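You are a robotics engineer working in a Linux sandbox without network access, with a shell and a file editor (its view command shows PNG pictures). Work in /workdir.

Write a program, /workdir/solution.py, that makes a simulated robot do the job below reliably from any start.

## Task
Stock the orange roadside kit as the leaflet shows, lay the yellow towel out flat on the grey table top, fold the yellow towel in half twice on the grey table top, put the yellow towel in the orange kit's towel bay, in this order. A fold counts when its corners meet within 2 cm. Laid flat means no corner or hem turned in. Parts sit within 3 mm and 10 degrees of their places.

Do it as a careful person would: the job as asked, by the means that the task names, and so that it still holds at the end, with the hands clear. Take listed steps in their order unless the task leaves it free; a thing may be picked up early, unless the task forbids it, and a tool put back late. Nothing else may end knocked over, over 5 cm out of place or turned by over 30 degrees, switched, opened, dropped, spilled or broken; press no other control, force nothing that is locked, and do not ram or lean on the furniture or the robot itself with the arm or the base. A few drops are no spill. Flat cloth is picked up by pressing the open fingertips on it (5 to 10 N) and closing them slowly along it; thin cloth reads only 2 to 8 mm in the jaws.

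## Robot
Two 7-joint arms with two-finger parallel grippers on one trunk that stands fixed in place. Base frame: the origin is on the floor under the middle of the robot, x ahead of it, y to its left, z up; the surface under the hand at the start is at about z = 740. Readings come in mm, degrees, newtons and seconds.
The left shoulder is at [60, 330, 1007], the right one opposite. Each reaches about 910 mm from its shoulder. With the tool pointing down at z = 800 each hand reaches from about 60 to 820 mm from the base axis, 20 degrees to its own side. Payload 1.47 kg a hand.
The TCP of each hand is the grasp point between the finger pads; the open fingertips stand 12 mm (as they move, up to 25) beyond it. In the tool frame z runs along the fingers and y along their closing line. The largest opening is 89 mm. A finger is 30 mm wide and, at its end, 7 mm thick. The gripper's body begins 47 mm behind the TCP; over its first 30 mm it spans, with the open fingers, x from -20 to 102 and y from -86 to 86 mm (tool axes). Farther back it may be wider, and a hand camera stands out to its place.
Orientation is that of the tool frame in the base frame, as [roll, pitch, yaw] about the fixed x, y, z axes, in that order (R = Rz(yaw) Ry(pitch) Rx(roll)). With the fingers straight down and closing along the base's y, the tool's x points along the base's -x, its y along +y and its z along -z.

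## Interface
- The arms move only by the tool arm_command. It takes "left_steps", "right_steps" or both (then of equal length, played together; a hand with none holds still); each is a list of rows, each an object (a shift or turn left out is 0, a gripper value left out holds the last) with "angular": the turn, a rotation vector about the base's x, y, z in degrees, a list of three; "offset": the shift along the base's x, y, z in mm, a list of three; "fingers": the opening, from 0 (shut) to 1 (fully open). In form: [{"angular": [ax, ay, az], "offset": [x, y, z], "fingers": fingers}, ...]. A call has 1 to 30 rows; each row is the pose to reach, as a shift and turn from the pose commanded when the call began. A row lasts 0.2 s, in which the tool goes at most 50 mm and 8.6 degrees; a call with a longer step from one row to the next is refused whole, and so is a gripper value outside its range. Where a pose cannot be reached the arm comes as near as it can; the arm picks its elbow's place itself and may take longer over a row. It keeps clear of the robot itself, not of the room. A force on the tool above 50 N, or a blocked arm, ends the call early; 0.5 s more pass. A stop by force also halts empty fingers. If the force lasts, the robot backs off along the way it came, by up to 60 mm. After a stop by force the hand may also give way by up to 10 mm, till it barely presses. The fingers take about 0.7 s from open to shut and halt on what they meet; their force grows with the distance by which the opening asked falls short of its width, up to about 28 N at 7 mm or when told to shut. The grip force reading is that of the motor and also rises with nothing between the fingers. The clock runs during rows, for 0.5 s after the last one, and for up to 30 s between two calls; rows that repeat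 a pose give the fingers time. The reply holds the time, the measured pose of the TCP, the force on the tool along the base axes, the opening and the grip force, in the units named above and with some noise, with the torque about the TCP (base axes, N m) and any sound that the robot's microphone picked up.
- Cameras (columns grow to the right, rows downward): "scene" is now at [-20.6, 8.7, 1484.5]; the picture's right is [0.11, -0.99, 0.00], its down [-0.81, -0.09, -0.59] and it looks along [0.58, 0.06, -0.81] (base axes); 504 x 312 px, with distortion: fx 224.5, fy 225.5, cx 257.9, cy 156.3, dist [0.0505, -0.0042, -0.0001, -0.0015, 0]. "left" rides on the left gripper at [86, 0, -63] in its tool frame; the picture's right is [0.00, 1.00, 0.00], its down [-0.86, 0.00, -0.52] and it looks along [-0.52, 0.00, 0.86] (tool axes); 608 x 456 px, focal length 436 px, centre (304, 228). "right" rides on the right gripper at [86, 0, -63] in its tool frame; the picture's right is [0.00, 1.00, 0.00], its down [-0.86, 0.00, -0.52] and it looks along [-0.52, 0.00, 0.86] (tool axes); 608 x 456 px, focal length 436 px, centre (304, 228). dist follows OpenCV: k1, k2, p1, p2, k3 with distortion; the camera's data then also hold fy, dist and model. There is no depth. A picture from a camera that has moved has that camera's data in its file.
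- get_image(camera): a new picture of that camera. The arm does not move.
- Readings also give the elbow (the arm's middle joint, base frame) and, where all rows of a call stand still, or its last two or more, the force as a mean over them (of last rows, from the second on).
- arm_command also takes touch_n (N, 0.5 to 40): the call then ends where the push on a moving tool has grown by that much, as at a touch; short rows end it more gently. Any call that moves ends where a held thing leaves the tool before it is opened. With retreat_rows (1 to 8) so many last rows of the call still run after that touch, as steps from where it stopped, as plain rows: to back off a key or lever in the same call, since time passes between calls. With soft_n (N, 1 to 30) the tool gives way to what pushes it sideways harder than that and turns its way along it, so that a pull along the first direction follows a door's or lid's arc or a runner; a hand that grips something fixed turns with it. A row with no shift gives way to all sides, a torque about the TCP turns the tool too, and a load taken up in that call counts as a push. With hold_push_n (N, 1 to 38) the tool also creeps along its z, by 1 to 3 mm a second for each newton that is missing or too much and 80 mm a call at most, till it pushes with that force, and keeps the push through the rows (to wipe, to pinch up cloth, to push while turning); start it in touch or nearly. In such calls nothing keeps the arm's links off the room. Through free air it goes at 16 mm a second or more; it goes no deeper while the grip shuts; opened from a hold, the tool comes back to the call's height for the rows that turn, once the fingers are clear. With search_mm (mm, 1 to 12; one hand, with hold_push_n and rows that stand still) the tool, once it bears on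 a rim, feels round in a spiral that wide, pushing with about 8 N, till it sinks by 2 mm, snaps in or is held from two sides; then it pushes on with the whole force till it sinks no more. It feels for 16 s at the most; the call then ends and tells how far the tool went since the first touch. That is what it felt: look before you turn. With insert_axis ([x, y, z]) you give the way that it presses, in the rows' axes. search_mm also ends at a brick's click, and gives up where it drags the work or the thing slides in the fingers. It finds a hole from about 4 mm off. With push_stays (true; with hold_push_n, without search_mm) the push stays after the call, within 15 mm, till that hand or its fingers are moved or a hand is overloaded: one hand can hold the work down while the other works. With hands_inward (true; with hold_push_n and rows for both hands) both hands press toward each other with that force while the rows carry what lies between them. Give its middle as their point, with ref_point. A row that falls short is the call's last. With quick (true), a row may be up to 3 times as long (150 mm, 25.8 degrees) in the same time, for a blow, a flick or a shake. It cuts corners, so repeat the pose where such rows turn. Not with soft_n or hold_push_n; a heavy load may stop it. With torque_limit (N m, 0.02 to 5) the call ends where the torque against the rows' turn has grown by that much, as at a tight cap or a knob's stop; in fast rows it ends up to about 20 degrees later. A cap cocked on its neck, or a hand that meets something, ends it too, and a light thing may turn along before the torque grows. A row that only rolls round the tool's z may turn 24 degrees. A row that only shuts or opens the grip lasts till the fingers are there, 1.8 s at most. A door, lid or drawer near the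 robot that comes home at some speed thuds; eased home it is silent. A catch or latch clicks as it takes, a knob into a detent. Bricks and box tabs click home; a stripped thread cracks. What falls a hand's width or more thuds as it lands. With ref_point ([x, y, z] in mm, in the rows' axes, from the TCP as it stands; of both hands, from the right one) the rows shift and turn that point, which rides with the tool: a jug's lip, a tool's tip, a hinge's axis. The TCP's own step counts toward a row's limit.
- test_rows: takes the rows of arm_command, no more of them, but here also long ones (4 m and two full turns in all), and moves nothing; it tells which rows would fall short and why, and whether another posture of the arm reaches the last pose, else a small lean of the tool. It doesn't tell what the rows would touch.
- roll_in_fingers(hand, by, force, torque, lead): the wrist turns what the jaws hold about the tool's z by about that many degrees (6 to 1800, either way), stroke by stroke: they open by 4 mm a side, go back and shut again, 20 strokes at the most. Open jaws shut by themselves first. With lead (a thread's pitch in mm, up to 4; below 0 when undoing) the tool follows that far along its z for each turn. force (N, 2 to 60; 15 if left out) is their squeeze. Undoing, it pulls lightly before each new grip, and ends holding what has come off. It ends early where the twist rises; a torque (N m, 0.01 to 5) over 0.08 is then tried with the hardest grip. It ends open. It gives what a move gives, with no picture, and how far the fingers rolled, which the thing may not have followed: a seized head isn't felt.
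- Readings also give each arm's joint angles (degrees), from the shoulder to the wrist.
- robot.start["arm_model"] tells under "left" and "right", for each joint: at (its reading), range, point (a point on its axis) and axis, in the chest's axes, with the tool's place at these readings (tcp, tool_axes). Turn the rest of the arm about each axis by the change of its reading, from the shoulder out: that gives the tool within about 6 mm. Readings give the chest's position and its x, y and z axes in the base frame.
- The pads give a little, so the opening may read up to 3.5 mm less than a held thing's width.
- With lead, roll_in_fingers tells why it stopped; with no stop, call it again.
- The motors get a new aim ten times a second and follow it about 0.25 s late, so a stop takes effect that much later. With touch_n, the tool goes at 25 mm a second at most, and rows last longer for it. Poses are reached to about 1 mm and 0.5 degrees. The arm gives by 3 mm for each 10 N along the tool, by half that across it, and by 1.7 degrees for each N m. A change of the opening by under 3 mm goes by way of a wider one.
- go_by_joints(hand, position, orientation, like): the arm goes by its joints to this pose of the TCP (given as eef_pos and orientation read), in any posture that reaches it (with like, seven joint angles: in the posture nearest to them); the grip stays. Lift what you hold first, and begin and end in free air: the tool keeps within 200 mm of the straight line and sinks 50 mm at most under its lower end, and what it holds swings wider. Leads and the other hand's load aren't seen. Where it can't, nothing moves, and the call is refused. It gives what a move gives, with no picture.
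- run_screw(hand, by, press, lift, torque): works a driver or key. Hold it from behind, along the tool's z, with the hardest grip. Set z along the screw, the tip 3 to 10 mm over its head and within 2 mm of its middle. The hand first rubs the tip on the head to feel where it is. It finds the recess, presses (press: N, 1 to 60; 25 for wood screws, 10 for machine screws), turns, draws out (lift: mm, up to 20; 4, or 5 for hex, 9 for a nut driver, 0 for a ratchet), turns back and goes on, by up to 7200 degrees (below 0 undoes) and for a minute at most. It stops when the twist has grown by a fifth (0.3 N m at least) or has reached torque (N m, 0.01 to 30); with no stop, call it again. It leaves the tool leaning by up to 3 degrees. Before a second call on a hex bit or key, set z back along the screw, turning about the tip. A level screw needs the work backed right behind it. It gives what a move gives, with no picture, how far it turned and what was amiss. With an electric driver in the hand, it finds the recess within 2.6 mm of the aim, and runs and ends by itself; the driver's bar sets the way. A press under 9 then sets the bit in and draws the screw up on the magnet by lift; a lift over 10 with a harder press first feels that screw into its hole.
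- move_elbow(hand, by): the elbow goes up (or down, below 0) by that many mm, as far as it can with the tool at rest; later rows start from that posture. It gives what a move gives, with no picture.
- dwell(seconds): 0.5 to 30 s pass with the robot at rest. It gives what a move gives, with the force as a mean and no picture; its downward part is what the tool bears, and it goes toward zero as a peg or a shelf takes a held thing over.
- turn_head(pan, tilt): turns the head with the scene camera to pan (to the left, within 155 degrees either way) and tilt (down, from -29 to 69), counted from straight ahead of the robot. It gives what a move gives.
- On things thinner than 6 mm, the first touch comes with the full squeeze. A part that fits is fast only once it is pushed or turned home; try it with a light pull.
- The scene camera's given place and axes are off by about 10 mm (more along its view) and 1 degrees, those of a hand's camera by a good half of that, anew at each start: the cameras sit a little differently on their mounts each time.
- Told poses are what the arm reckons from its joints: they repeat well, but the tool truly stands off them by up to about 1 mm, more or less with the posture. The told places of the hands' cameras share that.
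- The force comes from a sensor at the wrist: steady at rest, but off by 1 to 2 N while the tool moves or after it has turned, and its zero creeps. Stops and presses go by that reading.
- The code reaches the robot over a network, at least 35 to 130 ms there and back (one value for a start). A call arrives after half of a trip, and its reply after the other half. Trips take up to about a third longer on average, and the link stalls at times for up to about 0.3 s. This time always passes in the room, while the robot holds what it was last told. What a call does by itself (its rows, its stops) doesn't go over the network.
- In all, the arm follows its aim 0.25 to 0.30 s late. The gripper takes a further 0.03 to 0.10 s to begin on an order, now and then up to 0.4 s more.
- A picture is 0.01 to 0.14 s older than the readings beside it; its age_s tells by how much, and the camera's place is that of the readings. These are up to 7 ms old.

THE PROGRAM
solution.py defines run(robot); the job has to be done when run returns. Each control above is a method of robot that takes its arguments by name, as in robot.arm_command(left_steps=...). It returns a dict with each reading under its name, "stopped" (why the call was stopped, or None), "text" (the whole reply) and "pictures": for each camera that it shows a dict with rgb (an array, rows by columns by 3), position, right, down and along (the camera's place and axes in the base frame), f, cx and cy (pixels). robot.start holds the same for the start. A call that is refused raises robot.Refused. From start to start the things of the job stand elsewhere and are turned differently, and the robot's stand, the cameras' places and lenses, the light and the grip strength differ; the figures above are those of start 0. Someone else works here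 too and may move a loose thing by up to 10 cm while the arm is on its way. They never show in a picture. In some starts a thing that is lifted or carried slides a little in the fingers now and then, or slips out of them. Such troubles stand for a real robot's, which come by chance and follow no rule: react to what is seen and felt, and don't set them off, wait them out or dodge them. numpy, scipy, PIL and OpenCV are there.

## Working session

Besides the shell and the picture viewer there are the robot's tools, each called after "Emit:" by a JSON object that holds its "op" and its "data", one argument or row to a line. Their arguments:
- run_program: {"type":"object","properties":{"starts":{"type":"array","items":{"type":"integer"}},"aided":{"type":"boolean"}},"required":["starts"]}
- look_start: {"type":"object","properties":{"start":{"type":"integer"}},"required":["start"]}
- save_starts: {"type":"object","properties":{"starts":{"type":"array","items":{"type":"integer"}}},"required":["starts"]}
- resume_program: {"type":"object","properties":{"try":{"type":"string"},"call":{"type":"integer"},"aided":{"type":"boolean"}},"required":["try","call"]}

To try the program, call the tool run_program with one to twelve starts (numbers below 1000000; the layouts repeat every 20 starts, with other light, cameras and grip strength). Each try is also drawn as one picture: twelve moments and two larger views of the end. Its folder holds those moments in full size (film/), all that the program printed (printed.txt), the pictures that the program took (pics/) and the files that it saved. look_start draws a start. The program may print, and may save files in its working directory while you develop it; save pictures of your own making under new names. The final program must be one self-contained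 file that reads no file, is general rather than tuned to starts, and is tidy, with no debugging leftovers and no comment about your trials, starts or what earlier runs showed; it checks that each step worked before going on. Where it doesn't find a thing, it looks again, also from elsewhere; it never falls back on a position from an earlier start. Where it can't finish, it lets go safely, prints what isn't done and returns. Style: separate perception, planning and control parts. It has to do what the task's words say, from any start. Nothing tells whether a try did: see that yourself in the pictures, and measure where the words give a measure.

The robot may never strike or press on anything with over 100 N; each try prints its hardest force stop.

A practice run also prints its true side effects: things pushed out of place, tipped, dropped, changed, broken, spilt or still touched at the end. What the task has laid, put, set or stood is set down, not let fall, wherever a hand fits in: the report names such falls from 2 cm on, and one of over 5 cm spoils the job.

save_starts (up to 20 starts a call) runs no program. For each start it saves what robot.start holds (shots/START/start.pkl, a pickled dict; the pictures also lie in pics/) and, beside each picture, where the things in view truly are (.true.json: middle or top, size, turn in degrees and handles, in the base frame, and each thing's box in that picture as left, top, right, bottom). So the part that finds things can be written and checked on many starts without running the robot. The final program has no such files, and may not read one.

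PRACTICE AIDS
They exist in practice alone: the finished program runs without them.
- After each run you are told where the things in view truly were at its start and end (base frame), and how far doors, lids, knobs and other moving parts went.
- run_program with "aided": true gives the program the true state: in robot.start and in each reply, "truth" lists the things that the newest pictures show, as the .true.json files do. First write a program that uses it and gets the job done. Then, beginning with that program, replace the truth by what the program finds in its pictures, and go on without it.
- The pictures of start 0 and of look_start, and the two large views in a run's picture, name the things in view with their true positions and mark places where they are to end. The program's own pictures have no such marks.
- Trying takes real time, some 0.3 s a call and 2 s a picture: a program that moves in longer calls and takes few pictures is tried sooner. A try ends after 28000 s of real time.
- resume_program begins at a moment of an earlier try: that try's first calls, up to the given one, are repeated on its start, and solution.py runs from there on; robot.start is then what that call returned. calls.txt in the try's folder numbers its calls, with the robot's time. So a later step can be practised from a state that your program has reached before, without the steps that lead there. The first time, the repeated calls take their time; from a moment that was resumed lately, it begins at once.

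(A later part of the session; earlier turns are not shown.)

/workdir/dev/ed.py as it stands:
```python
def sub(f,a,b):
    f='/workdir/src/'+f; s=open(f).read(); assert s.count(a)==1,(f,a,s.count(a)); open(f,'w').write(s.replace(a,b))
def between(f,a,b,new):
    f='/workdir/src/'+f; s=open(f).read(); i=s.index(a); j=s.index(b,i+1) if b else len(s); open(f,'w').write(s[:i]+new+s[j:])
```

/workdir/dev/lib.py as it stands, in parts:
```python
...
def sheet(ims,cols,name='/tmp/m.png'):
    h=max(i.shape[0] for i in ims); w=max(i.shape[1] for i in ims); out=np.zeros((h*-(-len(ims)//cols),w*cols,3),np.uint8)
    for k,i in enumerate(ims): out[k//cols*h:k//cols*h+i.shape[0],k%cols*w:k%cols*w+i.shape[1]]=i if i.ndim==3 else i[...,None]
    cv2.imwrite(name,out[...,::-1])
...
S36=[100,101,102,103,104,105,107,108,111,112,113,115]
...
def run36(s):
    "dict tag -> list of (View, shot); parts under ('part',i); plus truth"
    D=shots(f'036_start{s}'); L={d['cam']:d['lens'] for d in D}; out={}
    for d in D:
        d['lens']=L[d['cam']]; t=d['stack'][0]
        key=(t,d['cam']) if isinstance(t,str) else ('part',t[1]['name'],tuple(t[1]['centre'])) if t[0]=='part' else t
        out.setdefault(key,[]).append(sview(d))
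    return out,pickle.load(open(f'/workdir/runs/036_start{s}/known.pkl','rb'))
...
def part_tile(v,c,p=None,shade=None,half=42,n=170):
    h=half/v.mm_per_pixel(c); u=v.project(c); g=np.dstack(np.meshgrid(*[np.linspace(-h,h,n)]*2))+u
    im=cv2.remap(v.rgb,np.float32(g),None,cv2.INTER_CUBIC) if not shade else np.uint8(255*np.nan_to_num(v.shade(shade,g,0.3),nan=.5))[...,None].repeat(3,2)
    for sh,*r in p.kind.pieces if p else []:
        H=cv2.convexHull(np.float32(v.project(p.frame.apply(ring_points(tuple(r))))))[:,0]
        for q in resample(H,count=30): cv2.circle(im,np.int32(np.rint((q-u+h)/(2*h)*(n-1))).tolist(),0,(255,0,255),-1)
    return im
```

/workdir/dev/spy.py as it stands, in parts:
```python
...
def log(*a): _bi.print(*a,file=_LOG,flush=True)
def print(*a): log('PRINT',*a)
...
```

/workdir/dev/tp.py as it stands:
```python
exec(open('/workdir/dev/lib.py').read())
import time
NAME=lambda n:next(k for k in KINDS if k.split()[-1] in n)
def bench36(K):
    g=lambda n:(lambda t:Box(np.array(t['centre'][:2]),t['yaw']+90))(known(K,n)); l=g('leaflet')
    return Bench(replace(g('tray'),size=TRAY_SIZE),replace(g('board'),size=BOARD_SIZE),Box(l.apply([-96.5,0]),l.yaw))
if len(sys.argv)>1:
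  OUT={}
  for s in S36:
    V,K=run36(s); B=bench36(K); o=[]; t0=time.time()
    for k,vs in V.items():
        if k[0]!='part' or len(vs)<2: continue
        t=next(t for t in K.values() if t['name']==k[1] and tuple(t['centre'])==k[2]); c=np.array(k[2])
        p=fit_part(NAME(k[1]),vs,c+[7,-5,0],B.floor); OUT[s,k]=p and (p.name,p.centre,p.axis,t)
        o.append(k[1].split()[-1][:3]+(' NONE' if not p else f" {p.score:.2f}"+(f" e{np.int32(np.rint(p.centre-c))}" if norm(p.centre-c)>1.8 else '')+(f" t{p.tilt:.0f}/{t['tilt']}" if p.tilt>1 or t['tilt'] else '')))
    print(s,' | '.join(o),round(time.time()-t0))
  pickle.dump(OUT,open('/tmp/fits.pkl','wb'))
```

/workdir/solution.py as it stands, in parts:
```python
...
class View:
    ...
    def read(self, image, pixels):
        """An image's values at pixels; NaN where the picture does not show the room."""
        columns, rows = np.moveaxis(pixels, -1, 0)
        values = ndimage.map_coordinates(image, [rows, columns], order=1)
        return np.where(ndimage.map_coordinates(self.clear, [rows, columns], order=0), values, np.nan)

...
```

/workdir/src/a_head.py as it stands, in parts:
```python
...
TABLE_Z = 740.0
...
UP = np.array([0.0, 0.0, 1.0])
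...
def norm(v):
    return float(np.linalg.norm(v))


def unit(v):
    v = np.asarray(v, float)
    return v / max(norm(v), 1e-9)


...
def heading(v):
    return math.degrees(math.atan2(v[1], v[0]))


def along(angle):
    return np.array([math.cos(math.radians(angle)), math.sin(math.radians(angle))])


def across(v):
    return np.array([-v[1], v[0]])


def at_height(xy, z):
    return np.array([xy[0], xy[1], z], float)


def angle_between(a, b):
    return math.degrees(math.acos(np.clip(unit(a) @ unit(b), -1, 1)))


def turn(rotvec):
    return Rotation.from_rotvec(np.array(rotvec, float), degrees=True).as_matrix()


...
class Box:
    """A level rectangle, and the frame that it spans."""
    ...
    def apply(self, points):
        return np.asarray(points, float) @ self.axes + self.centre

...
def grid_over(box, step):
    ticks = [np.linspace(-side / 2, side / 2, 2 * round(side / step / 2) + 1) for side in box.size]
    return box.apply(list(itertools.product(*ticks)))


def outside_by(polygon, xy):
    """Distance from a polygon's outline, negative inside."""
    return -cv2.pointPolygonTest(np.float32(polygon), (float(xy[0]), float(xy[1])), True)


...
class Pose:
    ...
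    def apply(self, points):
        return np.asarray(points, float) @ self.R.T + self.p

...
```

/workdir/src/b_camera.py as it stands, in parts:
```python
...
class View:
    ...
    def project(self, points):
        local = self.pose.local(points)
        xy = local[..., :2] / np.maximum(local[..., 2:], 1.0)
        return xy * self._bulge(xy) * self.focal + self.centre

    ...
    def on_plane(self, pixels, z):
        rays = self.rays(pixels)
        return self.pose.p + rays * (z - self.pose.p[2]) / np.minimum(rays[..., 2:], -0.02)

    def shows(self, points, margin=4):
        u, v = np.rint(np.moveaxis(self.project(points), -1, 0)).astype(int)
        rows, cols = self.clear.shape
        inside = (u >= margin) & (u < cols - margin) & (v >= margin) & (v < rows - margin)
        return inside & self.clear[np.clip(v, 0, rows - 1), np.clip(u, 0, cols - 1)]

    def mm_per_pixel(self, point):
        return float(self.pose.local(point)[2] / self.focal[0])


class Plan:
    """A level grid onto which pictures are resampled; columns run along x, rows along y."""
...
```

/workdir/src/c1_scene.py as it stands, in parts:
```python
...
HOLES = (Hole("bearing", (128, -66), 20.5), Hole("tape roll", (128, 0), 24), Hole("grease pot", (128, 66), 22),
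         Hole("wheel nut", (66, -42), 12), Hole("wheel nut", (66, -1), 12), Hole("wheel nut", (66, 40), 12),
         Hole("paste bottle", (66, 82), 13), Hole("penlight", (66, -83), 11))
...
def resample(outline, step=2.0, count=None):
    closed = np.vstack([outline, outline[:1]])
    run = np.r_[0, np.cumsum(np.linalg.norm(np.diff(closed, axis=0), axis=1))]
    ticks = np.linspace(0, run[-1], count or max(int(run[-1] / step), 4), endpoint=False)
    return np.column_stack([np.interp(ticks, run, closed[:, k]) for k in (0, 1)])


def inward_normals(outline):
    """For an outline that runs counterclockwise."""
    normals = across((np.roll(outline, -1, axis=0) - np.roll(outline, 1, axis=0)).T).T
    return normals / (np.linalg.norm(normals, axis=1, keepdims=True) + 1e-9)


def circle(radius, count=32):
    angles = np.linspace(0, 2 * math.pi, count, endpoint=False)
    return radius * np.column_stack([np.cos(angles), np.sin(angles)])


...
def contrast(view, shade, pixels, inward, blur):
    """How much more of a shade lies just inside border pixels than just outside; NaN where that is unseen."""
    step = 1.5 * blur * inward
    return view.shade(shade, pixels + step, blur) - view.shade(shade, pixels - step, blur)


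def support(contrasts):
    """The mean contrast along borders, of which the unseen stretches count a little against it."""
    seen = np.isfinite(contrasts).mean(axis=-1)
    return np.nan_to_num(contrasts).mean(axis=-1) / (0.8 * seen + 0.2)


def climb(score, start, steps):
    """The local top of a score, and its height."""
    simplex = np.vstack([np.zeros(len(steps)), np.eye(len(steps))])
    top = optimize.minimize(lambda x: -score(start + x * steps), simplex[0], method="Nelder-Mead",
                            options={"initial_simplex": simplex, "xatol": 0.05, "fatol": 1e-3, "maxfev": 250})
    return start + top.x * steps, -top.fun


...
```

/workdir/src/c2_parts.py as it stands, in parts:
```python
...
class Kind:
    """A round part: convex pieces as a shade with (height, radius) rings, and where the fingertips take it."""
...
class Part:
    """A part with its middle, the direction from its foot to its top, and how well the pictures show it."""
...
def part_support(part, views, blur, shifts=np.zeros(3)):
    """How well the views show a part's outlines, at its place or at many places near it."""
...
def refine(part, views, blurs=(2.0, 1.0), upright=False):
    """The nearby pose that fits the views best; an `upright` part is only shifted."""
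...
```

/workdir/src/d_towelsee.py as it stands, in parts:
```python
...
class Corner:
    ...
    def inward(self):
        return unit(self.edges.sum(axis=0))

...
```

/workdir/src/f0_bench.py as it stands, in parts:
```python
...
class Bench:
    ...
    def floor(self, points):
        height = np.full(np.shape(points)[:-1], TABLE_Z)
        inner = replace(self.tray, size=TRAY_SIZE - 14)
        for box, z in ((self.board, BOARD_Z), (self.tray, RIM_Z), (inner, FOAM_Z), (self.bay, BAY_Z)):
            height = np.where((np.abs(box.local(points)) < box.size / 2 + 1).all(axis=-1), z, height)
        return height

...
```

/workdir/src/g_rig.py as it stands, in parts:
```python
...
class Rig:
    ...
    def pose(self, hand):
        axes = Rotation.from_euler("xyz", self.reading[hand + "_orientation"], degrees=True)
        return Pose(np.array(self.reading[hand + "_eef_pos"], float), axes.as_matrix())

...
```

View /tmp/m.png

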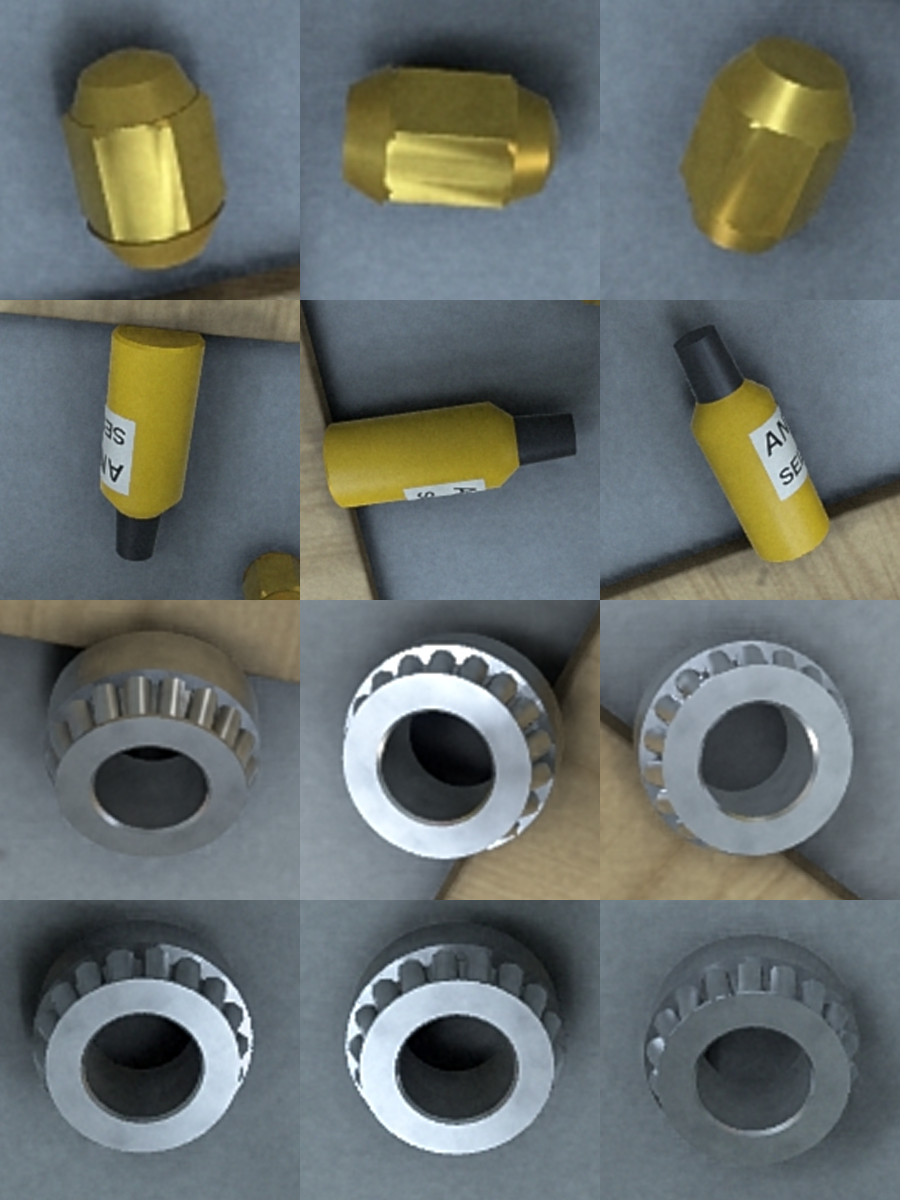

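```bash
cd /workdir && cat > /tmp/t.py <<'E'
import sys; sys.argv=sys.argv[:1]
exec(open('/workdir/dev/tp.py').read())
OUT=pickle.load(open('/tmp/fits.pkl','rb'))
KINDS['bearing']=Kind(20,(("light",(0,19.5),(10,19.5),(20,16.5)),("light",(20,16.5)),("light",(20,10))),37,5)
KINDS['wheel nut']=Kind(31,(("gold",(0,7),(6,10.5),(22,10.5),(28,7),(31,3)),),19,8)
for n in KINDS:
    inst=[]
    for (s,k),f in OUT.items():
        if NAME(k[1])!=n or not f: continue
        V,K=run36(s); B=bench36(K); t=f[3]; c=f[1].copy(); ax=f[2]
        if t['tilt']==0: ax=UP; c[2]=(749 if t['centre'][2]-KINDS[n].height/2>745 else 740)+KINDS[n].height/2
        elif t['tilt']<80: continue
        else: print(s,n,{a:b for a,b in t.items() if a in('centre','size','yaw','tilt','up','axes','top_z')},c,heading(ax))
        inst.append([Part(n,c,ax),V[k],1 if t['tilt']==0 else 3])
    def total(): return sum(w*part_support(p,vs,1.0) for p,vs,w in inst)/sum(i[2] for i in inst)
    P=[[sh]+[list(r) for r in rs] for sh,*rs in KINDS[n].pieces]
    def setp(): KINDS[n]=replace(KINDS[n],pieces=tuple((p[0],*map(tuple,p[1:])) for p in P))
    best=total(); b0=best
    for it in range(3):
      for st in (1,.5,.25):
        for pc in P:
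            for r in pc[1:]:
                for j in (1,0):
                    if j==0 and r[0] in (0,KINDS[n].height): continue
                    for sg in (1,-1):
                        while True:
                            r[j]+=sg*st; setp(); t=total()
                            if t>best+2e-4: best=t
                            else: r[j]-=sg*st; setp(); break
      for i in inst:
        q=refine(i[0],i[1],(1.0,),upright=i[2]==1)
        if i[2]==1: q.centre[2]=i[0].centre[2]
        i[0]=q
      best=total()
    print(n,round(b0,3),round(best,3),KINDS[n].pieces,flush=True)
E
timeout 560 python3 /tmp/t.py
```

```text
111 paste bottle {'centre': [527.0, -357.0, 752.0], 'size': [24.0, 24.0, 68.0], 'yaw': -175.0, 'tilt': 90} [ 526.6 -357.8  751.4] -84.17258751283461
113 paste bottle {'centre': [498.0, -236.0, 752.0], 'size': [24.0, 24.0, 68.0], 'yaw': -180.0, 'tilt': 90} [ 499.2 -236.1  751.7] 89.37748245244539
paste bottle 0.59 0.602 (('gold', (0, 11.75), (45.5, 12.0), (52.0, 7.25)), ('light', (52.25, 6.75), (68, 6.0)))
penlight 0.405 0.494 (('blue', (0, 9.5), (51.5, 9.5)), ('blue', (59.75, 10.0), (76, 11.75)), ('light', (76, 9.8)))
grease pot 0.588 0.619 (('green', (0, 21.0), (28.0, 21.0), (37, 21.75)),)
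tape roll 0.606 0.62 (('red', (0, 22.5), (19, 23.0)), ('light', (0, 12.5)), ('light', (19, 12.75)))
103 wheel nut {'centre': [354.0, -320.0, 750.0], 'size': [22.0, 21.0, 31.0], 'yaw': 3.0, 'tilt': 93} [ 353.6 -317.7  749.4] 89.41404696914208
105 wheel nut {'centre': [597.0, -225.0, 750.0], 'size': [22.0, 21.0, 31.0], 'yaw': -100.0, 'tilt': 93} [ 597.2 -223.4  748.6] -10.243459875452405
108 wheel nut {'centre': [520.0, -320.0, 750.0], 'size': [22.0, 21.0, 31.0], 'yaw': -10.0, 'tilt': 93} [ 521.7 -320.4  749.5] -96.00953103719014
112 wheel nut {'centre': [266.0, -248.0, 750.0], 'size': [22.0, 21.0, 31.0], 'yaw': 92.0, 'tilt': 93} [ 265.9 -248.1  748.7] 174.72798783906754
115 wheel nut {'centre': [218.0, -292.0, 750.0], 'size': [22.0, 21.0, 31.0], 'yaw': 104.0, 'tilt': 93} [ 217.8 -291.8  749.6] -165.77054503324987
wheel nut 0.535 0.567 (('gold', (0, 7.0), (6.25, 10.5), (23.75, 9.5), (28.0, 7.25), (31, 0.0)),)
bearing 0.516 0.528 (('light', (0, 19.5), (10.0, 17.5), (20, 16.75)), ('light', (20, 16.75)), ('light', (20, 10.0)))
```

```bash
cd /workdir && python3 - <<'E'
import pickle,re
s=pickle.load(open('shots/0/start.pkl','rb')); print(s['arm_model']['left']['range'])
for st in (115,):
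  for l in open(f'runs/036_start{st}/log.txt'):
    if 'get_image' in l: continue
    l=re.sub(r' F\[.*?\] w\S+ M\[.*?\]','',l); print(l.rstrip()[:170])
E
grep -c "STOP\|reach" runs/036_start1*/log.txt | tr '\n' ' '
```

```text
[[-175.0, 175.0], [-116.0, 118.0], [-175.0, 175.0], [-3.0, 181.0], [-175.0, 175.0], [-95.0, 178.0], [-175.0, 175.0]]
  # 1 arm 2.4 1 l p[420.9,398.8,1040.4] o[180.0,-0.2,-135.9] j[8,-22,-16,126,-6,75,-140]
  # 2 go_ 6.7 4 l p[419.7,400.2,1039.9] o[179.9,0.1,10.9] j[-11,-21,0,126,0,75,0]
  # 3 go_ 10.5 8 r p[420.2,-400.3,1040.1] o[-179.8,0.2,-11.0] j[-10,-21,0,126,0,75,0]
  # 4 tur 11.7 8
  # 6 arm 13.4 11 l p[471.5,254.9,1019.7] o[-180.0,-19.9,0.0] j[-2,-26,13,139,3,46,8] r p[405.7,-319.9,1008.6] o[-179.9,-20.1,-0.3] j[-3,-42,4,152,3,50,-1]
  # 9 arm 15.4 14 l p[545.8,212.7,914.1] o[179.8,0.2,-60.1] j[5,9,8,114,-1,56,-45] r p[420.5,-277.3,903.0] o[-179.9,-0.1,60.0] j[12,-15,-4,144,-1,51,-50]
  # 12 arm 17.4 17 l p[560.1,255.4,897.2] o[-180.0,0.2,0.1] j[6,11,1,115,0,53,8] r p[434.4,-319.2,886.1] o[-179.9,0.1,-0.2] j[2,-11,-1,143,0,48,2]
  # 15 arm 19.6 22 l p[519.8,249.8,941.0] o[180.0,-19.8,70.0] j[14,0,3,122,-23,58,101] r p[393.9,-313.8,929.7] o[-179.9,-20.1,-70.3] j[-12,-29,25,151,-9,52,86]
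CAL True [-2.98, -6.6, -7.42, -0.18, -0.33, -0.62] True [3.36, 0.64, 4.74, 0.07, -0.75, 0.17]
  # 18 arm 28.7 48 l p[422.7,-45.3,1117.0] o[179.9,-50.0,0.1] j[33,-12,24,120,-47,51,82] r p[295.6,-378.7,1075.8] o[180.0,-31.0,0.1] j[11,-81,-14,158,-17,71,5]
  # 21 arm 31.6 53 l p[420.6,398.9,1039.9] o[179.8,0.0,11.0] j[30,-27,-33,126,-14,77,14]
  # 22 arm 33.2 54 r p[446.2,-379.5,1056.1] o[-179.7,-45.0,-0.1] j[13,-51,-24,160,-28,25,11]
  # 24 arm 35.0 57 r p[446.2,-208.2,1055.9] o[-179.9,-45.0,0.0] j[14,-42,6,156,-24,25,39]
  # 26 arm 36.7 59 r p[295.4,-209.4,1075.6] o[180.0,-31.0,0.0] j[29,-67,8,155,-10,66,36]
PART ('green grease pot',) [ 728. -286.  758.] 0
PART ('red tape roll',) [ 436. -338.  758.] 3
  # 28 arm 39.2 62 r p[435.6,-338.6,864.7] o[-180.0,-0.1,-106.5] j[-10,-9,9,145,2,44,103]
  # 30 arm 41.7 65 r p[435.8,-337.9,865.0] o[179.8,-0.1,-1.3] j[-1,-9,0,145,0,43,0]
  # 32 arm 44.2 69 r p[435.8,-337.7,864.9] o[179.8,0.0,103.6] j[7,-9,-8,145,-1,43,-103]
PART ('spare wheel bearing',) [ 600. -206.  750.] 3
  # 34 arm 46.1 72 r p[599.9,-205.6,865.1] o[-179.9,-0.1,117.9] j[13,22,0,105,0,52,-105]
  # 36 arm 48.6 75 r p[600.1,-205.7,864.8] o[180.0,0.2,12.9] j[28,23,-17,105,8,53,-5]
  # 38 arm 51.1 78 r p[600.1,-206.5,865.1] o[179.9,0.2,-92.0] j[42,25,-33,104,17,54,93]
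PART ('gold wheel nut', 327.0, -320.0, 764.0) [ 327. -320.  764.] 3
  # 40 arm 53.4 81 r p[327.0,-320.1,864.4] o[180.0,-0.1,-102.9] j[34,-38,-34,163,-26,53,125]
  # 42 arm 56.0 85 r p[327.2,-319.8,865.0] o[-179.9,-0.1,2.0] j[53,-51,-53,161,-44,63,35]
  # 44 arm 56.9 87 r p[327.1,-319.4,929.9] o[180.0,-0.4,2.0] j[53,-56,-43,155,-36,75,34]
  # 45 arm 58.2 88 r p[420.1,-399.5,1040.6] o[-179.8,0.0,-11.0] j[59,-41,-51,124,-31,85,29]
  # 46 go_ 61.6 91 r p[419.6,-400.3,1040.2] o[179.8,-0.2,94.0] j[-11,-22,0,126,0,75,-105]
  # 47 arm 63.4 94 r p[326.7,-320.0,864.8] o[179.9,0.1,107.0] j[-1,-33,4,164,3,48,-107]
PART ('gold wheel nut', 218.0, -292.0, 750.0) [ 218. -292.  750.] 3
  # 49 arm 65.0 96 r p[218.2,-292.1,865.2] o[180.0,-0.1,118.5] j[8,-72,6,180,6,71,-110]
  # 51 arm 67.4 99 r p[217.6,-292.0,865.0] o[-179.8,0.0,13.5] j[-9,-77,28,179,28,78,-23]
  # 53 arm 70.0 104 r p[217.9,-292.2,864.9] o[-180.0,0.1,-91.4] j[-9,-77,28,179,28,77,82]
PART ('blue penlight',) [ 432. -247.  787.] 3
  # 55 arm 71.8 107 r p[432.1,-247.2,864.8] o[-179.9,0.3,-92.3] j[-39,-12,51,143,14,44,93]
  # 57 arm 72.7 109 r p[431.4,-247.4,929.7] o[-179.9,-0.2,-92.4] j[-36,-21,46,138,17,58,90]
  # 58 arm 74.7 111 r p[420.4,-399.0,1040.2] o[-180.0,-0.2,-115.7] j[-48,-26,31,126,13,77,92]
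  # 59 go_ 78.0 115 r p[420.3,-399.8,1039.9] o[-179.9,0.0,-11.1] j[-10,-21,0,126,0,75,0]
  # 60 arm 79.8 118 r p[431.8,-246.8,865.3] o[179.9,-0.1,12.4] j[1,-8,11,144,2,44,-1]
  # 62 arm 82.3 121 r p[432.1,-246.3,864.8] o[180.0,0.1,117.6] j[9,-7,3,144,0,44,-105]
PART ('yellow paste bottle',) [ 256. -499.  774.] 3
  # 64 arm 84.4 124 r p[255.4,-498.7,864.8] o[-180.0,-0.1,64.1] j[-26,-36,-16,166,-12,50,-95]
  # 66 arm 86.9 128 r p[256.2,-498.7,864.8] o[-179.8,-0.1,-40.6] j[-46,-35,5,166,4,49,-3]
  # 68 arm 89.4 131 r p[255.7,-499.0,865.5] o[-179.8,0.0,-145.9] j[-66,-39,27,165,22,52,88]
PART ('gold wheel nut', 317.0, -477.0, 755.0) [ 317. -477.  755.] 3
  # 70 arm 90.7 133 r p[317.2,-476.4,864.5] o[-179.9,0.1,-135.0] j[-62,-30,33,159,22,48,88]
  # 72 arm 93.2 137 r p[317.2,-476.9,865.0] o[179.9,0.1,-29.8] j[-42,-26,13,159,8,46,-6]
  # 74 arm 95.7 140 r p[317.0,-477.0,865.3] o[-179.9,0.1,75.3] j[-24,-25,-5,159,-3,46,-102]
runs/036_start100/log.txt:0 runs/036_start101/log.txt:0 runs/036_start102/log.txt:0 runs/036_start103/log.txt:0 runs/036_start104/log.txt:0 runs/036_start105/log.txt:0 runs/036_start107/log.txt:0 runs/036_start108/log.txt:0 runs/036_start111/log.txt:0 runs/036_start112/log.txt:0 runs/036_start113/log.txt:0 runs/036_start115/log.txt:0 
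```

```bash
cd /workdir && cat > src/c2_parts.py <<'E'
# =============================================================================
# Perception: the parts
# =============================================================================

@dataclass(frozen=True)
class Kind:
    """A round part.

    Its convex pieces are each a shade with (height, radius) rings. The fingertips reach down to `grip_height`,
    where it is `width` thick. A ring `mark` runs over a label or over flats, which repeat every `period` degrees.
    """
    height: float
    pieces: tuple
    width: float
    grip_height: float
    mark: tuple = None
    period: float = 360.0

    @property
    def rings(self):
        return np.array([ring for _, *rings in self.pieces for ring in rings], float)

    @property
    def radius(self):
        return self.rings[:, 1].max()

    @property
    def shade(self):
        return self.pieces[0][0].replace("light", "busy")


KINDS = {
    "paste bottle": Kind(68, (("gold", (0, 11.8), (45.5, 12), (52, 7.3)), ("light", (52.3, 6.8), (68, 6))), 24, 26, (27, 12)),
    "penlight": Kind(76, (("blue", (0, 9.5), (52, 9.5)), ("blue", (60, 10.3), (76, 11.7)), ("light", (76, 9.8))), 23, 50),
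    "grease pot": Kind(37, (("green", (0, 21), (28, 21.3), (37, 21.8)),), 44, 17, (16, 21)),
    "tape roll": Kind(19, (("red", (0, 22.6), (19, 23)), ("light", (0, 12.6)), ("light", (19, 12.6))), 46, 7),
    "wheel nut": Kind(31, (("gold", (0, 7), (6.3, 10.5), (23.8, 9.6), (28, 7.3), (31, 1)),), 20, 9, (16, 10.2), 60),
    "bearing": Kind(20, (("light", (0, 19.5), (20, 16.7)), ("light", (20, 16.7)), ("light", (20, 10)),
                         ("light", (0, 19.5)), ("light", (0, 10))), 37, 6),
}


@dataclass(frozen=True, eq=False)
class Part:
    """A part: its middle, the direction from foot to top, how well the pictures show it, and where its mark faces."""
    name: str
    centre: np.ndarray
    axis: np.ndarray
    score: float = 0.0
    spin: float = None

    @property
    def kind(self):
        return KINDS[self.name]

    @property
    def tilt(self):
        return angle_between(self.axis, UP)

    @functools.cached_property
    def frame(self):
        """Its origin is the middle of the foot, its z the axis, and its y is level."""
        return Pose(self.centre - self.axis * self.kind.height / 2,
                    turn(UP * heading(self.axis)) @ turn([0, self.tilt, 0]))

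    def surface(self):
        heights = np.linspace(0, self.kind.height, int(self.kind.height / 8) + 2)
        return self.frame.apply(ring_points(tuple((height, self.kind.radius) for height in heights), 16))

    def gap_to(self, points):
        local = self.frame.local(points)
        beyond = np.maximum(np.abs(local[..., 2] - self.kind.height / 2) - self.kind.height / 2, 0)
        return np.hypot(np.maximum(np.hypot(local[..., 0], local[..., 1]) - self.kind.radius, 0), beyond)

    def moved(self, start, goal):
        """The part after a hand that holds it has gone from one pose to another."""
        return Part(self.name, goal.apply(start.local(self.centre)), goal.R @ start.R.T @ self.axis)


@functools.cache
def ring_points(rings, count=24):
    return np.vstack([np.insert(circle(radius, count), 2, height, axis=1) for height, radius in rings])


def resting_height(kind, axis):
    """How high a part's middle is over the lowest of its points."""
    heights, radii = kind.rings.T
    return (radii * math.hypot(*axis[:2]) - (heights - kind.height / 2) * axis[2]).max()


def part_support(part, views, blur, shifts=np.zeros(3)):
    """How well the views show a part's outlines, at its place or at many places near it."""
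    frame, contrasts = part.frame, []
    for view in views:
        moved = (view.project(part.centre + shifts) - view.project(part.centre))[..., None, :]
        for shade, *rings in part.kind.pieces:
            if len(rings) == 1 and (frame.local(view.pose.p)[2] > rings[0][0]) != (rings[0][0] > 0):
                continue
            hull = cv2.convexHull(np.float32(view.project(frame.apply(ring_points(tuple(rings))))))[:, 0]
            outline = resample(hull, count=40 if len(rings) > 1 else 24)
            values = contrast(view, shade, outline + moved, inward_normals(outline), blur)
            contrasts.append(np.tanh(np.abs(values)) * 0.8 if shade == "light" else values)
    return support(np.concatenate(contrasts, axis=-1))


def refine(part, views, blurs=(2.0, 1.0), tilt=None):
    """The nearby pose that fits the views best, if need be with a given tilt."""
    def varied(x):
        axis = unit(part.frame.R @ [x[3], x[4], 1])
        if tilt is not None:
            axis = at_height(along(heading(axis)) * along(tilt)[1], along(tilt)[0]) + 0.0
        return Part(part.name, part.centre + x[:3], axis)

    for blur in blurs:
        steps = blur * np.array([0.8, 0.8, 0.8, 0.06, 0.06])
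        best, score = climb(lambda x: part_support(varied(x), views, blur) - 2e-4 * x[2] ** 2, 0 * steps, steps)
        part = replace(varied(best), score=float(score))
    return part


def rough_fits(name, views, places, floor):
    """For each way that a part can rest, its best place among some that lie close together."""
    rests = [(0, 0), (180, 0)] + [(18, way) for way in range(0, 360, 90)] + [(90, way) for way in range(0, 360, 20)]
    for tilt, way in rests:
        axis = turn(UP * way) @ turn([0, tilt, 0]) @ UP
        centres = np.column_stack([places, floor(places) + resting_height(KINDS[name], axis)])
        middle = Part(name, centres.mean(axis=0), axis)
        scores = part_support(middle, views, 2.0, centres - middle.centre)
        yield Part(name, centres[scores.argmax()], axis, scores.max())


def plausibility(part):
    return part.score - 0.02 * part.tilt / 90


def agreed_shade(views, shade, points, spread):
    """The least of a shade that any view has within `spread` mm of the points; 0 where under two views see them."""
    values = np.array([view.shade(shade, view.project(points),
                                  float(np.clip(round(spread / view.mm_per_pixel(view.on_plane(view.centre, TABLE_Z))), 1, 20)))
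                       for view in views])
    return np.nan_to_num(values, nan=1.0).min(axis=0) * (np.isfinite(values).sum(axis=0) > 1)


def likely_places(name, views, places, floor):
    """The places at which the views have the part's colour, or for a grey part sharp shading; the likeliest first."""
    kind = KINDS[name]
    values = agreed_shade(views, kind.shade, np.column_stack([places, floor(places) + min(kind.height - 4, 16)]), 7)
    return places[np.argsort(-values)[:(values > 0.13).sum()]]


def fit_part(name, views, near, floor, reach=24.0):
    """The part that the views show with its middle within reach of a place, or None."""
    point = at_height(near, TABLE_Z + 15)
    views = sorted((view for view in views if view.shows(point, 10)), key=lambda view: view.mm_per_pixel(point))[:5]
    if len(views) < 2:
        return None
    places = grid_over(Box(point[:2], 0, np.full(2, 2 * reach)), 3)
    fits = sorted(rough_fits(name, views, places, floor), key=plausibility, reverse=True)
    fits = [refine(part, views) for part in fits[:4] if part.score > max(fits[0].score - 0.08, 0.2)]
    if not fits:
        return None
    part = max(fits, key=plausibility)
    if name == "tape roll" and part.tilt > 90:
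        part = replace(part, axis=-part.axis)
    settled = refine(part, views, (1.0,), 90 * round(part.tilt / 90))
    return settled if settled.score > part.score - 0.025 or abs(settled.tilt - part.tilt) < 6 else part


def find_parts(names, views, places, floor, others=()):
    """The best fits for a list of parts among many places; those that are not there are left out."""
    found = []
    for name in KINDS:
        likely, fits = likely_places(name, views, places, floor) if name in names else places[:0], []
        for other in (*found, *others):
            likely = likely[other.gap_to(np.insert(likely, 2, other.centre[2], axis=1)) > 6]
        for _ in range(10):
            if len(likely):
                fits.append(fit_part(name, views, likely[0], floor))
                likely = likely[np.linalg.norm(likely - likely[0], axis=1) > 24]
        for fit in sorted(filter(None, fits), key=plausibility, reverse=True):
            if (fit.score > LEAST_SCORE and sum(part.name == name for part in found) < names.count(name)
                    and all(other.gap_to(fit.centre) > 4 for other in (*found, *others))):
                found.append(fit)
    return found


LEAST_SCORE = 0.1
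E
cat > /tmp/t.py <<'E'
import sys; sys.argv=sys.argv[:1]
exec(open('/workdir/dev/tp.py').read())
def find_heap(views, centre):
    plan = Plan(centre, 450, TABLE_Z + 6, 3.0)
    labels, count = ndimage.label(agreed_shade(views, "gold", plan.points, 1) > 0.6)
    sizes = np.bincount(labels.ravel())[1:]
    return plan.points[labels == sizes.argmax() + 1][:, :2]
from scipy import spatial
for s in S36:
    V,K=run36(s); B=bench36(K); t0=time.time()
    vs=V['survey','right']+V['cal','right']+V['leaf','left']+V['cal','left']
    heap=find_heap(vs,(B.tray.centre+B.board.centre)/2)
    places=grid_over(Box((B.tray.centre+B.board.centre)/2+[50,-50],0,np.array([620,1060.])),5)
    places=places[spatial.cKDTree(heap).query(places)[0]>6]
    F=find_parts([h.name for h in HOLES]*2,vs,places,B.floor)
    o=[]
    for p in F:
        T=[t for t in K.values() if p.name.split()[-1] in t['name']]; t=min(T,key=lambda t:norm(p.centre-t['centre'])); e=norm(p.centre-t['centre'])
        o.append(f"{p.name.split()[-1][:3]} {p.score:.2f}"+(f' X{np.int32(p.centre)[:2]}' if e>15 else f' e{e:.0f}' if e>3 else '')+(f" t{p.tilt:.0f}/{t['tilt']}" if e<15 and (p.tilt>1 or t['tilt']) else ''))
    print(s,len(heap)*9,' | '.join(o),round(time.time()-t0))
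E
python3 /tmp/t.py
```

```text
100 10224 bot 0.36 X[516  94] | bot 0.33 X[ 773 -170] | pen 0.46 | pot 0.74 | pot 0.31 X[468 123] | rol 0.71 | nut 0.68 | nut 0.65 | nut 0.32 X[ 550 -298] | nut 0.29 X[506  54] | nut 0.26 X[572 109] | nut 0.24 X[545 199] | bea 0.58 | bea 0.58 X[718 -99] 23
101 13698 bot 0.57 | bot 0.29 X[466 -91] | pen 0.42 | pot 0.73 | rol 0.71 | nut 0.65 t9/0 | nut 0.58 t9/0 | nut 0.31 X[609  42] | nut 0.29 e14 t90/0 | nut 0.27 X[545 -51] | nut 0.21 X[590  63] | bea 0.55 X[839  34] | bea 0.50 e3 17
102 32040 bot 0.59 | bot 0.35 X[492 -53] | pen 0.45 | pot 0.71 | rol 0.67 | nut 0.66 | nut 0.66 | nut 0.38 X[392  39] | nut 0.28 X[531  72] | nut 0.24 X[435  52] | nut 0.23 X[ 415 -117] | bea 0.66 X[706  20] | bea 0.61 22
103 25641 bot 0.58 | bot 0.35 X[332 -30] | pen 0.46 | pot 0.72 | rol 0.63 | nut 0.69 t12/0 | nut 0.68 t90/93 | nut 0.30 X[473  16] | nut 0.27 X[552 182] | nut 0.27 X[402  11] | nut 0.19 X[566 154] | bea 0.55 X[716 213] | bea 0.56 X[735 103] 22
104 27504 bot 0.61 | bot 0.30 X[ 371 -175] | pen 0.43 e4 | pen 0.24 X[755 144] | pot 0.74 | rol 0.70 | nut 0.61 | nut 0.59 | nut 0.31 X[525  10] | nut 0.31 X[622 102] | nut 0.28 X[575 167] | nut 0.27 X[453   3] | bea 0.60 X[714 178] | bea 0.59 X[702 142] 32
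105 19530 bot 0.60 e6 | bot 0.43 X[289  62] | pen 0.45 | pen 0.24 X[730 129] | pot 0.65 | rol 0.73 t20/20 | nut 0.68 | nut 0.68 t12/0 | nut 0.68 t103/93 | nut 0.34 X[377  82] | nut 0.27 X[449 207] | nut 0.23 X[418 137] | bea 0.66 X[673 199] | bea 0.60 X[ 207 -131] 24
107 24318 bot 0.65 | bot 0.32 X[466  36] | pen 0.26 e7 t14/0 | pen 0.26 X[725  70] | pot 0.74 | rol 0.73 t15/15 | nut 0.68 t9/0 | nut 0.64 | nut 0.58 | nut 0.30 X[450 -11] | nut 0.28 X[473 157] | nut 0.26 X[377 -45] | bea 0.71 e4 | bea 0.58 X[782 132] 30
108 27441 bot 0.62 | bot 0.28 X[ 521 -323] | pen 0.50 | pot 0.67 | rol 0.64 | nut 0.61 t9/0 | nut 0.51 t11/0 | nut 0.31 X[558 198] | nut 0.28 X[573  21] | nut 0.28 X[442  79] | nut 0.25 X[498 127] | bea 0.62 e4 | bea 0.57 X[704  83] 25
111 30177 bot 0.54 t90/90 | bot 0.34 X[ 552 -391] | pen 0.42 | pot 0.62 | rol 0.68 | nut 0.64 | nut 0.65 e3 t180/0 | nut 0.33 X[621  88] | nut 0.30 X[676  27] | nut 0.28 X[612 -87] | nut 0.25 X[482 -48] | bea 0.59 X[774  40] | bea 0.55 X[789 222] 24
112 21312 bot 0.68 | bot 0.36 X[ 264 -248] | pen 0.48 | pot 0.75 | rol 0.77 t24/23 | nut 0.68 t10/0 | nut 0.66 t6/0 | nut 0.40 X[440 -52] | nut 0.37 X[540   3] | nut 0.33 X[563 101] | nut 0.28 X[524 134] | bea 0.71 | bea 0.56 X[724  15] 24
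113 24948 bot 0.57 t90/90 | bot 0.31 X[ 330 -225] | pen 0.43 | pot 0.60 e3 | rol 0.67 | nut 0.57 t6/0 | nut 0.54 | nut 0.35 X[ 475 -134] | nut 0.27 X[ 375 -106] | nut 0.27 X[ 410 -142] | nut 0.25 X[514  50] | bea 0.64 X[761 185] | bea 0.54 X[ 750 -149] 27
115 27639 bot 0.29 X[ 213 -288] | bot 0.28 X[475 -91] | pen 0.18 X[733  65] | pot 0.64 | rol 0.64 | nut 0.64 | nut 0.56 t8/0 | nut 0.29 X[460  36] | nut 0.30 X[ 457 -138] | nut 0.26 X[505  18] | nut 0.26 X[ 387 -168] | bea 0.55 X[668 -22] | bea 0.55 X[672  55] 28
```

```bash
cd /workdir && cat > /tmp/e1.py <<'E'
exec(open('/workdir/dev/ed.py').read())
f='c2_parts.py'
sub(f,'''            values = contrast(view, shade, outline + moved, inward_normals(outline), blur)
            contrasts.append(np.tanh(np.abs(values)) * 0.8 if shade == "light" else values)
''','''            inward = inward_normals(outline)
            values = contrast(view, shade, outline + moved, inward, blur)
            if shade == "light":
                clutter = contrast(view, shade, outline + moved, across(inward.T).T, blur)
                values = np.tanh(np.abs(values)) - np.tanh(np.abs(clutter))
            contrasts.append(values)
''')
between(f,'def agreed_shade','def fit_part','''def likely_places(name, views, places, floor):
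    """The places at which the views have the part's colour, or for a grey part sharp shading; the likeliest first."""
    kind = KINDS[name]
    points = np.column_stack([places, floor(places) + 15])
    values = np.array([view.shade(kind.shade, view.project(points), round(7 * view.focal[0] / (view.pose.p[2] - TABLE_Z)))
                       for view in views])
    witnesses = np.isfinite(values).sum(axis=0)
    agreed = np.exp(np.nansum(np.log(values + 0.02), axis=0) / np.maximum(witnesses, 1)) * (witnesses > 1)
    return places[np.argsort(-agreed)[:(agreed > 0.17).sum()]]


''')
between(f,'def find_parts',None,'''def find_parts(names, views, places, floor, others=(), least=0.44):
    """The best fits for a list of parts among many places; those that are not there are left out."""
    found = list(others)
    for name in filter(names.count, KINDS):
        likely = likely_places(name, views, places, floor)
        enough = len(found) + names.count(name)
        for _ in range(14):
            for part in found:
                likely = likely[part.gap_to(np.insert(likely, 2, part.centre[2], axis=1)) > 6]
            if not len(likely) or len(found) == enough:
                break
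            fit = fit_part(name, views, likely[0], floor)
            TRIED.append(fit)
            if fit and fit.score > least and all(part.gap_to(fit.centre) > 4 for part in found):
                found.append(fit)
            likely = likely[np.linalg.norm(likely - likely[0], axis=1) > 20]
    return found[len(others):]


TRIED = []
''')
E
python3 /tmp/e1.py; python3 dev/tp.py 1
cat > /tmp/t.py <<'E'
import sys; sys.argv=sys.argv[:1]
exec(open('/workdir/dev/tp.py').read())
for s in S36:
    V,K=run36(s); B=bench36(K); t0=time.time()
    vs=V['survey','right']+V['cal','right']+V['leaf','left']
    heap=max(filter(None,map(find_towel,vs)),key=lambda s:(s.whole,s.share)).outline
    places=grid_over(Box((B.tray.centre+B.board.centre)/2*[0,1]+[B.tray.centre[0]+85,-50],0,np.array([600,1060.])),5)
    places=places[np.array([outside_by(heap,p)>6 for p in places])&((B.leaflet.local(places)[:,0]<0)|(np.abs(B.leaflet.local(places)[:,1])>215))]
    TRIED.clear(); F=find_parts([h.name for h in HOLES],vs,places,B.floor)
    o=[]
    for p in filter(None,TRIED):
        T=[t for t in K.values() if p.name.split()[-1] in t['name']]; t=min(T,key=lambda t:norm(p.centre-t['centre'])); e=norm(p.centre-t['centre'])
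        if e>15 and p.score<.3: continue
        o.append(f"{p.name.split()[-1][:3]} {p.score:.2f}"+(f' X{np.int32(p.centre)[:2]}' if e>15 else f' e{e:.0f}' if e>3 else '')+(f" t{p.tilt:.0f}/{t['tilt']}" if e<15 and (p.tilt>1 or t['tilt']) else ''))
    print(s,len(F),' | '.join(o),round(time.time()-t0))
E
python3 /tmp/t.py
```

```text
100 pot 0.69 | rol 0.69 | bea 0.56 | bot 0.57 | nut 0.60 | nut 0.59 | pen 0.58 2
101 pot 0.69 | rol 0.70 | bea 0.52 | bot 0.67 | nut 0.54 | nut 0.57 | nut NONE | pen 0.52 2
102 pot 0.72 | rol 0.65 | bea 0.56 | bot 0.68 | nut 0.55 | nut 0.58 | nut 0.61 | pen 0.57 2
103 pot 0.69 | rol 0.70 | bea 0.54 t15/16 | bot 0.67 | nut 0.53 | nut 0.55 | nut 0.59 e[0 2 0] t81/93 | pen 0.50 3
104 pot 0.70 | rol 0.68 | bea 0.56 | bot 0.64 | nut 0.56 | nut 0.57 | nut 0.56 | pen 0.56 3
105 pot 0.60 | rol 0.70 e[-1  1 -1] t19/20 | bea 0.48 e[-1  2  0] | bot 0.63 | nut 0.57 e[ 0  2 -1] t90/93 | nut 0.56 | nut 0.56 | pen 0.54 e[-1  2  1] 3
107 rol 0.74 t15/15 | bea 0.54 | bot 0.66 | nut 0.62 | nut 0.56 | nut 0.57 e[-2  1  0] | pen 0.56 2
108 pot 0.57 | rol 0.58 | bea 0.50 | bot 0.55 | nut 0.54 e[ 2  0 -1] t90/93 | nut 0.49 | nut 0.44 | pen 0.56 3
111 pot 0.56 | rol 0.57 | bea 0.44 | bot 0.48 t90/90 | nut 0.50 | nut 0.48 | nut 0.55 | pen 0.51 3
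112 pot 0.69 | rol 0.71 t22/23 | bea 0.58 | bot 0.68 e[ 0 -2 -1] | nut 0.57 | nut 0.57 | nut 0.66 t90/93 | pen 0.53 3
113 pot 0.63 | rol 0.67 | bea 0.49 | bot 0.58 t90/90 | nut 0.52 | nut 0.54 | nut 0.59 | pen 0.55 3
115 rol 0.66 | bea 0.50 | nut 0.60 | nut 0.61 t90/93 | pen 0.51 | bot 0.69 | nut 0.57 3
100 8 bot 0.58 | pen 0.47 | pot 0.72 | rol 0.72 | nut 0.68 | nut 0.70 t6/0 | nut 0.65 | bea 0.53 7
101 6 bot 0.56 | pen 0.44 | pen 0.42 | pot 0.73 | rol 0.71 | nut 0.58 t9/0 | nut 0.65 t9/0 | nut 0.35 X[492 -91] | nut 0.42 X[ 526 -158] | nut 0.45 X[ 525 -156] | nut 0.33 X[586 -57] | nut 0.34 X[577 -62] | nut 0.35 X[485 -97] | nut 0.36 X[491 -91] | nut 0.29 e15 t90/0 | bea 0.48 e4 11
102 7 bot 0.55 | pen 0.48 | pot 0.70 | rol 0.68 | nut 0.66 | nut 0.66 | nut 0.35 X[ 428 -129] | nut 0.46 X[345 -86] | nut 0.33 X[591 -38] | nut 0.31 X[530  72] | nut 0.34 X[ 436 -129] | nut 0.33 X[584 -44] | bea 0.59 10
103 8 bot 0.56 | pen 0.49 | pot 0.72 | rol 0.62 | nut 0.70 t9/0 | nut 0.68 t90/93 | nut 0.69 t12/0 | bea 0.42 t14/16 | bea 0.58 X[758  38] 10
104 7 bot 0.60 | pen 0.42 | pen 0.24 e14 t180/0 | pen 0.39 | pen 0.39 | pen 0.42 | pot 0.74 | rol 0.67 | nut 0.61 | nut 0.59 | nut 0.67 | bea 0.50 10
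105 8 bot 0.60 e6 | pen 0.47 | pot 0.65 | rol 0.73 e3 t19/20 | nut 0.33 X[385 259] | nut 0.68 t103/93 | nut 0.68 t12/0 | nut 0.68 | bea 0.63 e3 6
107 7 bot 0.65 | pen 0.30 | pen 0.33 | pen 0.30 | pen 0.20 e8 t16/0 | pen 0.20 e9 t16/0 | pen 0.18 e5 t180/0 | pot 0.74 | rol 0.71 t15/15 | nut 0.64 | nut 0.58 | nut 0.66 t9/0 | bea 0.69 10
108 8 bot 0.61 | pen 0.47 | pot 0.64 | rol 0.64 | nut 0.60 t90/93 | nut 0.51 t11/0 | nut 0.61 t10/0 | bea 0.55 e3 6
111 8 bot 0.47 t90/90 | pen 0.43 | pen 0.48 | pot 0.62 | rol 0.70 | nut 0.60 | nut 0.64 | nut 0.61 t9/0 | bea 0.44 | bea 0.44 | bea 0.52 X[756 -33] 7
112 8 bot 0.69 | pen 0.50 | pot 0.75 | rol 0.76 t23/23 | nut 0.66 t6/0 | nut 0.70 t90/93 | nut 0.68 t10/0 | bea 0.69 5
113 7 bot 0.49 t90/90 | pen 0.43 | pen 0.43 | pen 0.43 | pot 0.53 | rol 0.62 | nut 0.62 t11/0 | nut 0.54 | nut 0.55 | bea 0.43 | bea 0.30 X[ 760 -155] | bea 0.53 X[750  -7] 8
115 7 pen 0.45 | pot 0.64 | rol 0.65 | nut 0.64 t90/93 | nut 0.64 | nut 0.56 t8/0 | bea 0.46 11
```

```bash
cd /workdir && cat > /tmp/e1.py <<'E'
exec(open('/workdir/dev/ed.py').read())
f='c2_parts.py'
sub(f,'''            TRIED.append(fit)
            if fit and fit.score > least and all(part.gap_to(fit.centre) > 4 for part in found):
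''','''            if fit and np.linalg.norm(places - fit.centre[:2], axis=1).min() > 5:
                fit = None
            TRIED.append(fit)
            if fit and fit.score > least and all(part.gap_to(fit.centre) > 4 for part in found):
''')
E
python3 /tmp/e1.py
cat >> /tmp/t.py <<'E'
    for p in filter(None,TRIED):
        if (s==107 and p.name=='penlight' and p.score>.32) or (p.name=='bearing' and p.centre[0]>740 and p.score>.45 and s in(103,111)):
            point = at_height(p.centre, TABLE_Z + 15)
            w = sorted((view for view in vs if view.shows(point, 10)), key=lambda view: view.mm_per_pixel(point))[:3]
            IM+=([part_tile(v,p.centre,p,half=50,n=200) for v in w]+[part_tile(v,p.centre,None,p.kind.shade,half=50,n=200) for v in w]+[np.zeros((9,9,3),np.uint8)]*2)[:6]
sheet(IM,6)
E
sed -i 's/^for s in S36:/IM=[]\nfor s in (101,102,103,107,111,113):/' /tmp/t.py; python3 /tmp/t.py
```

```text
101 6 bot 0.56 | pen 0.44 | pen 0.42 | pot 0.73 | rol 0.71 | nut 0.58 t9/0 | nut 0.65 t9/0 | nut 0.42 X[ 526 -158] | nut 0.45 X[ 525 -156] | bea 0.48 e4 11
102 7 bot 0.55 | pen 0.48 | pot 0.70 | rol 0.68 | nut 0.66 | nut 0.66 | nut 0.46 X[345 -86] | bea 0.59 9
103 7 bot 0.56 | pen 0.49 | pot 0.72 | rol 0.62 | nut 0.70 t9/0 | nut 0.68 t90/93 | nut 0.69 t12/0 | bea 0.42 t14/16 | bea 0.42 t15/16 17
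107 7 bot 0.65 | pen 0.30 | pen 0.33 | pen 0.30 | pen 0.20 e8 t16/0 | pen 0.20 e9 t16/0 | pen 0.18 e5 t180/0 | pot 0.74 | rol 0.71 t15/15 | nut 0.64 | nut 0.58 | nut 0.66 t9/0 | bea 0.69 10
111 8 bot 0.47 t90/90 | pen 0.43 | pen 0.48 | pot 0.62 | rol 0.70 | nut 0.60 | nut 0.64 | nut 0.61 t9/0 | bea 0.44 | bea 0.44 | bea 0.44 | bea 0.31 X[ 527 -338] | bea 0.51 X[776 113] 15
113 7 bot 0.49 t90/90 | pen 0.43 | pen 0.43 | pen 0.43 | pot 0.53 | rol 0.62 | nut 0.62 t11/0 | nut 0.54 | nut 0.55 | bea 0.43 | bea 0.43 | bea 0.51 X[ 259 -160] 14
```

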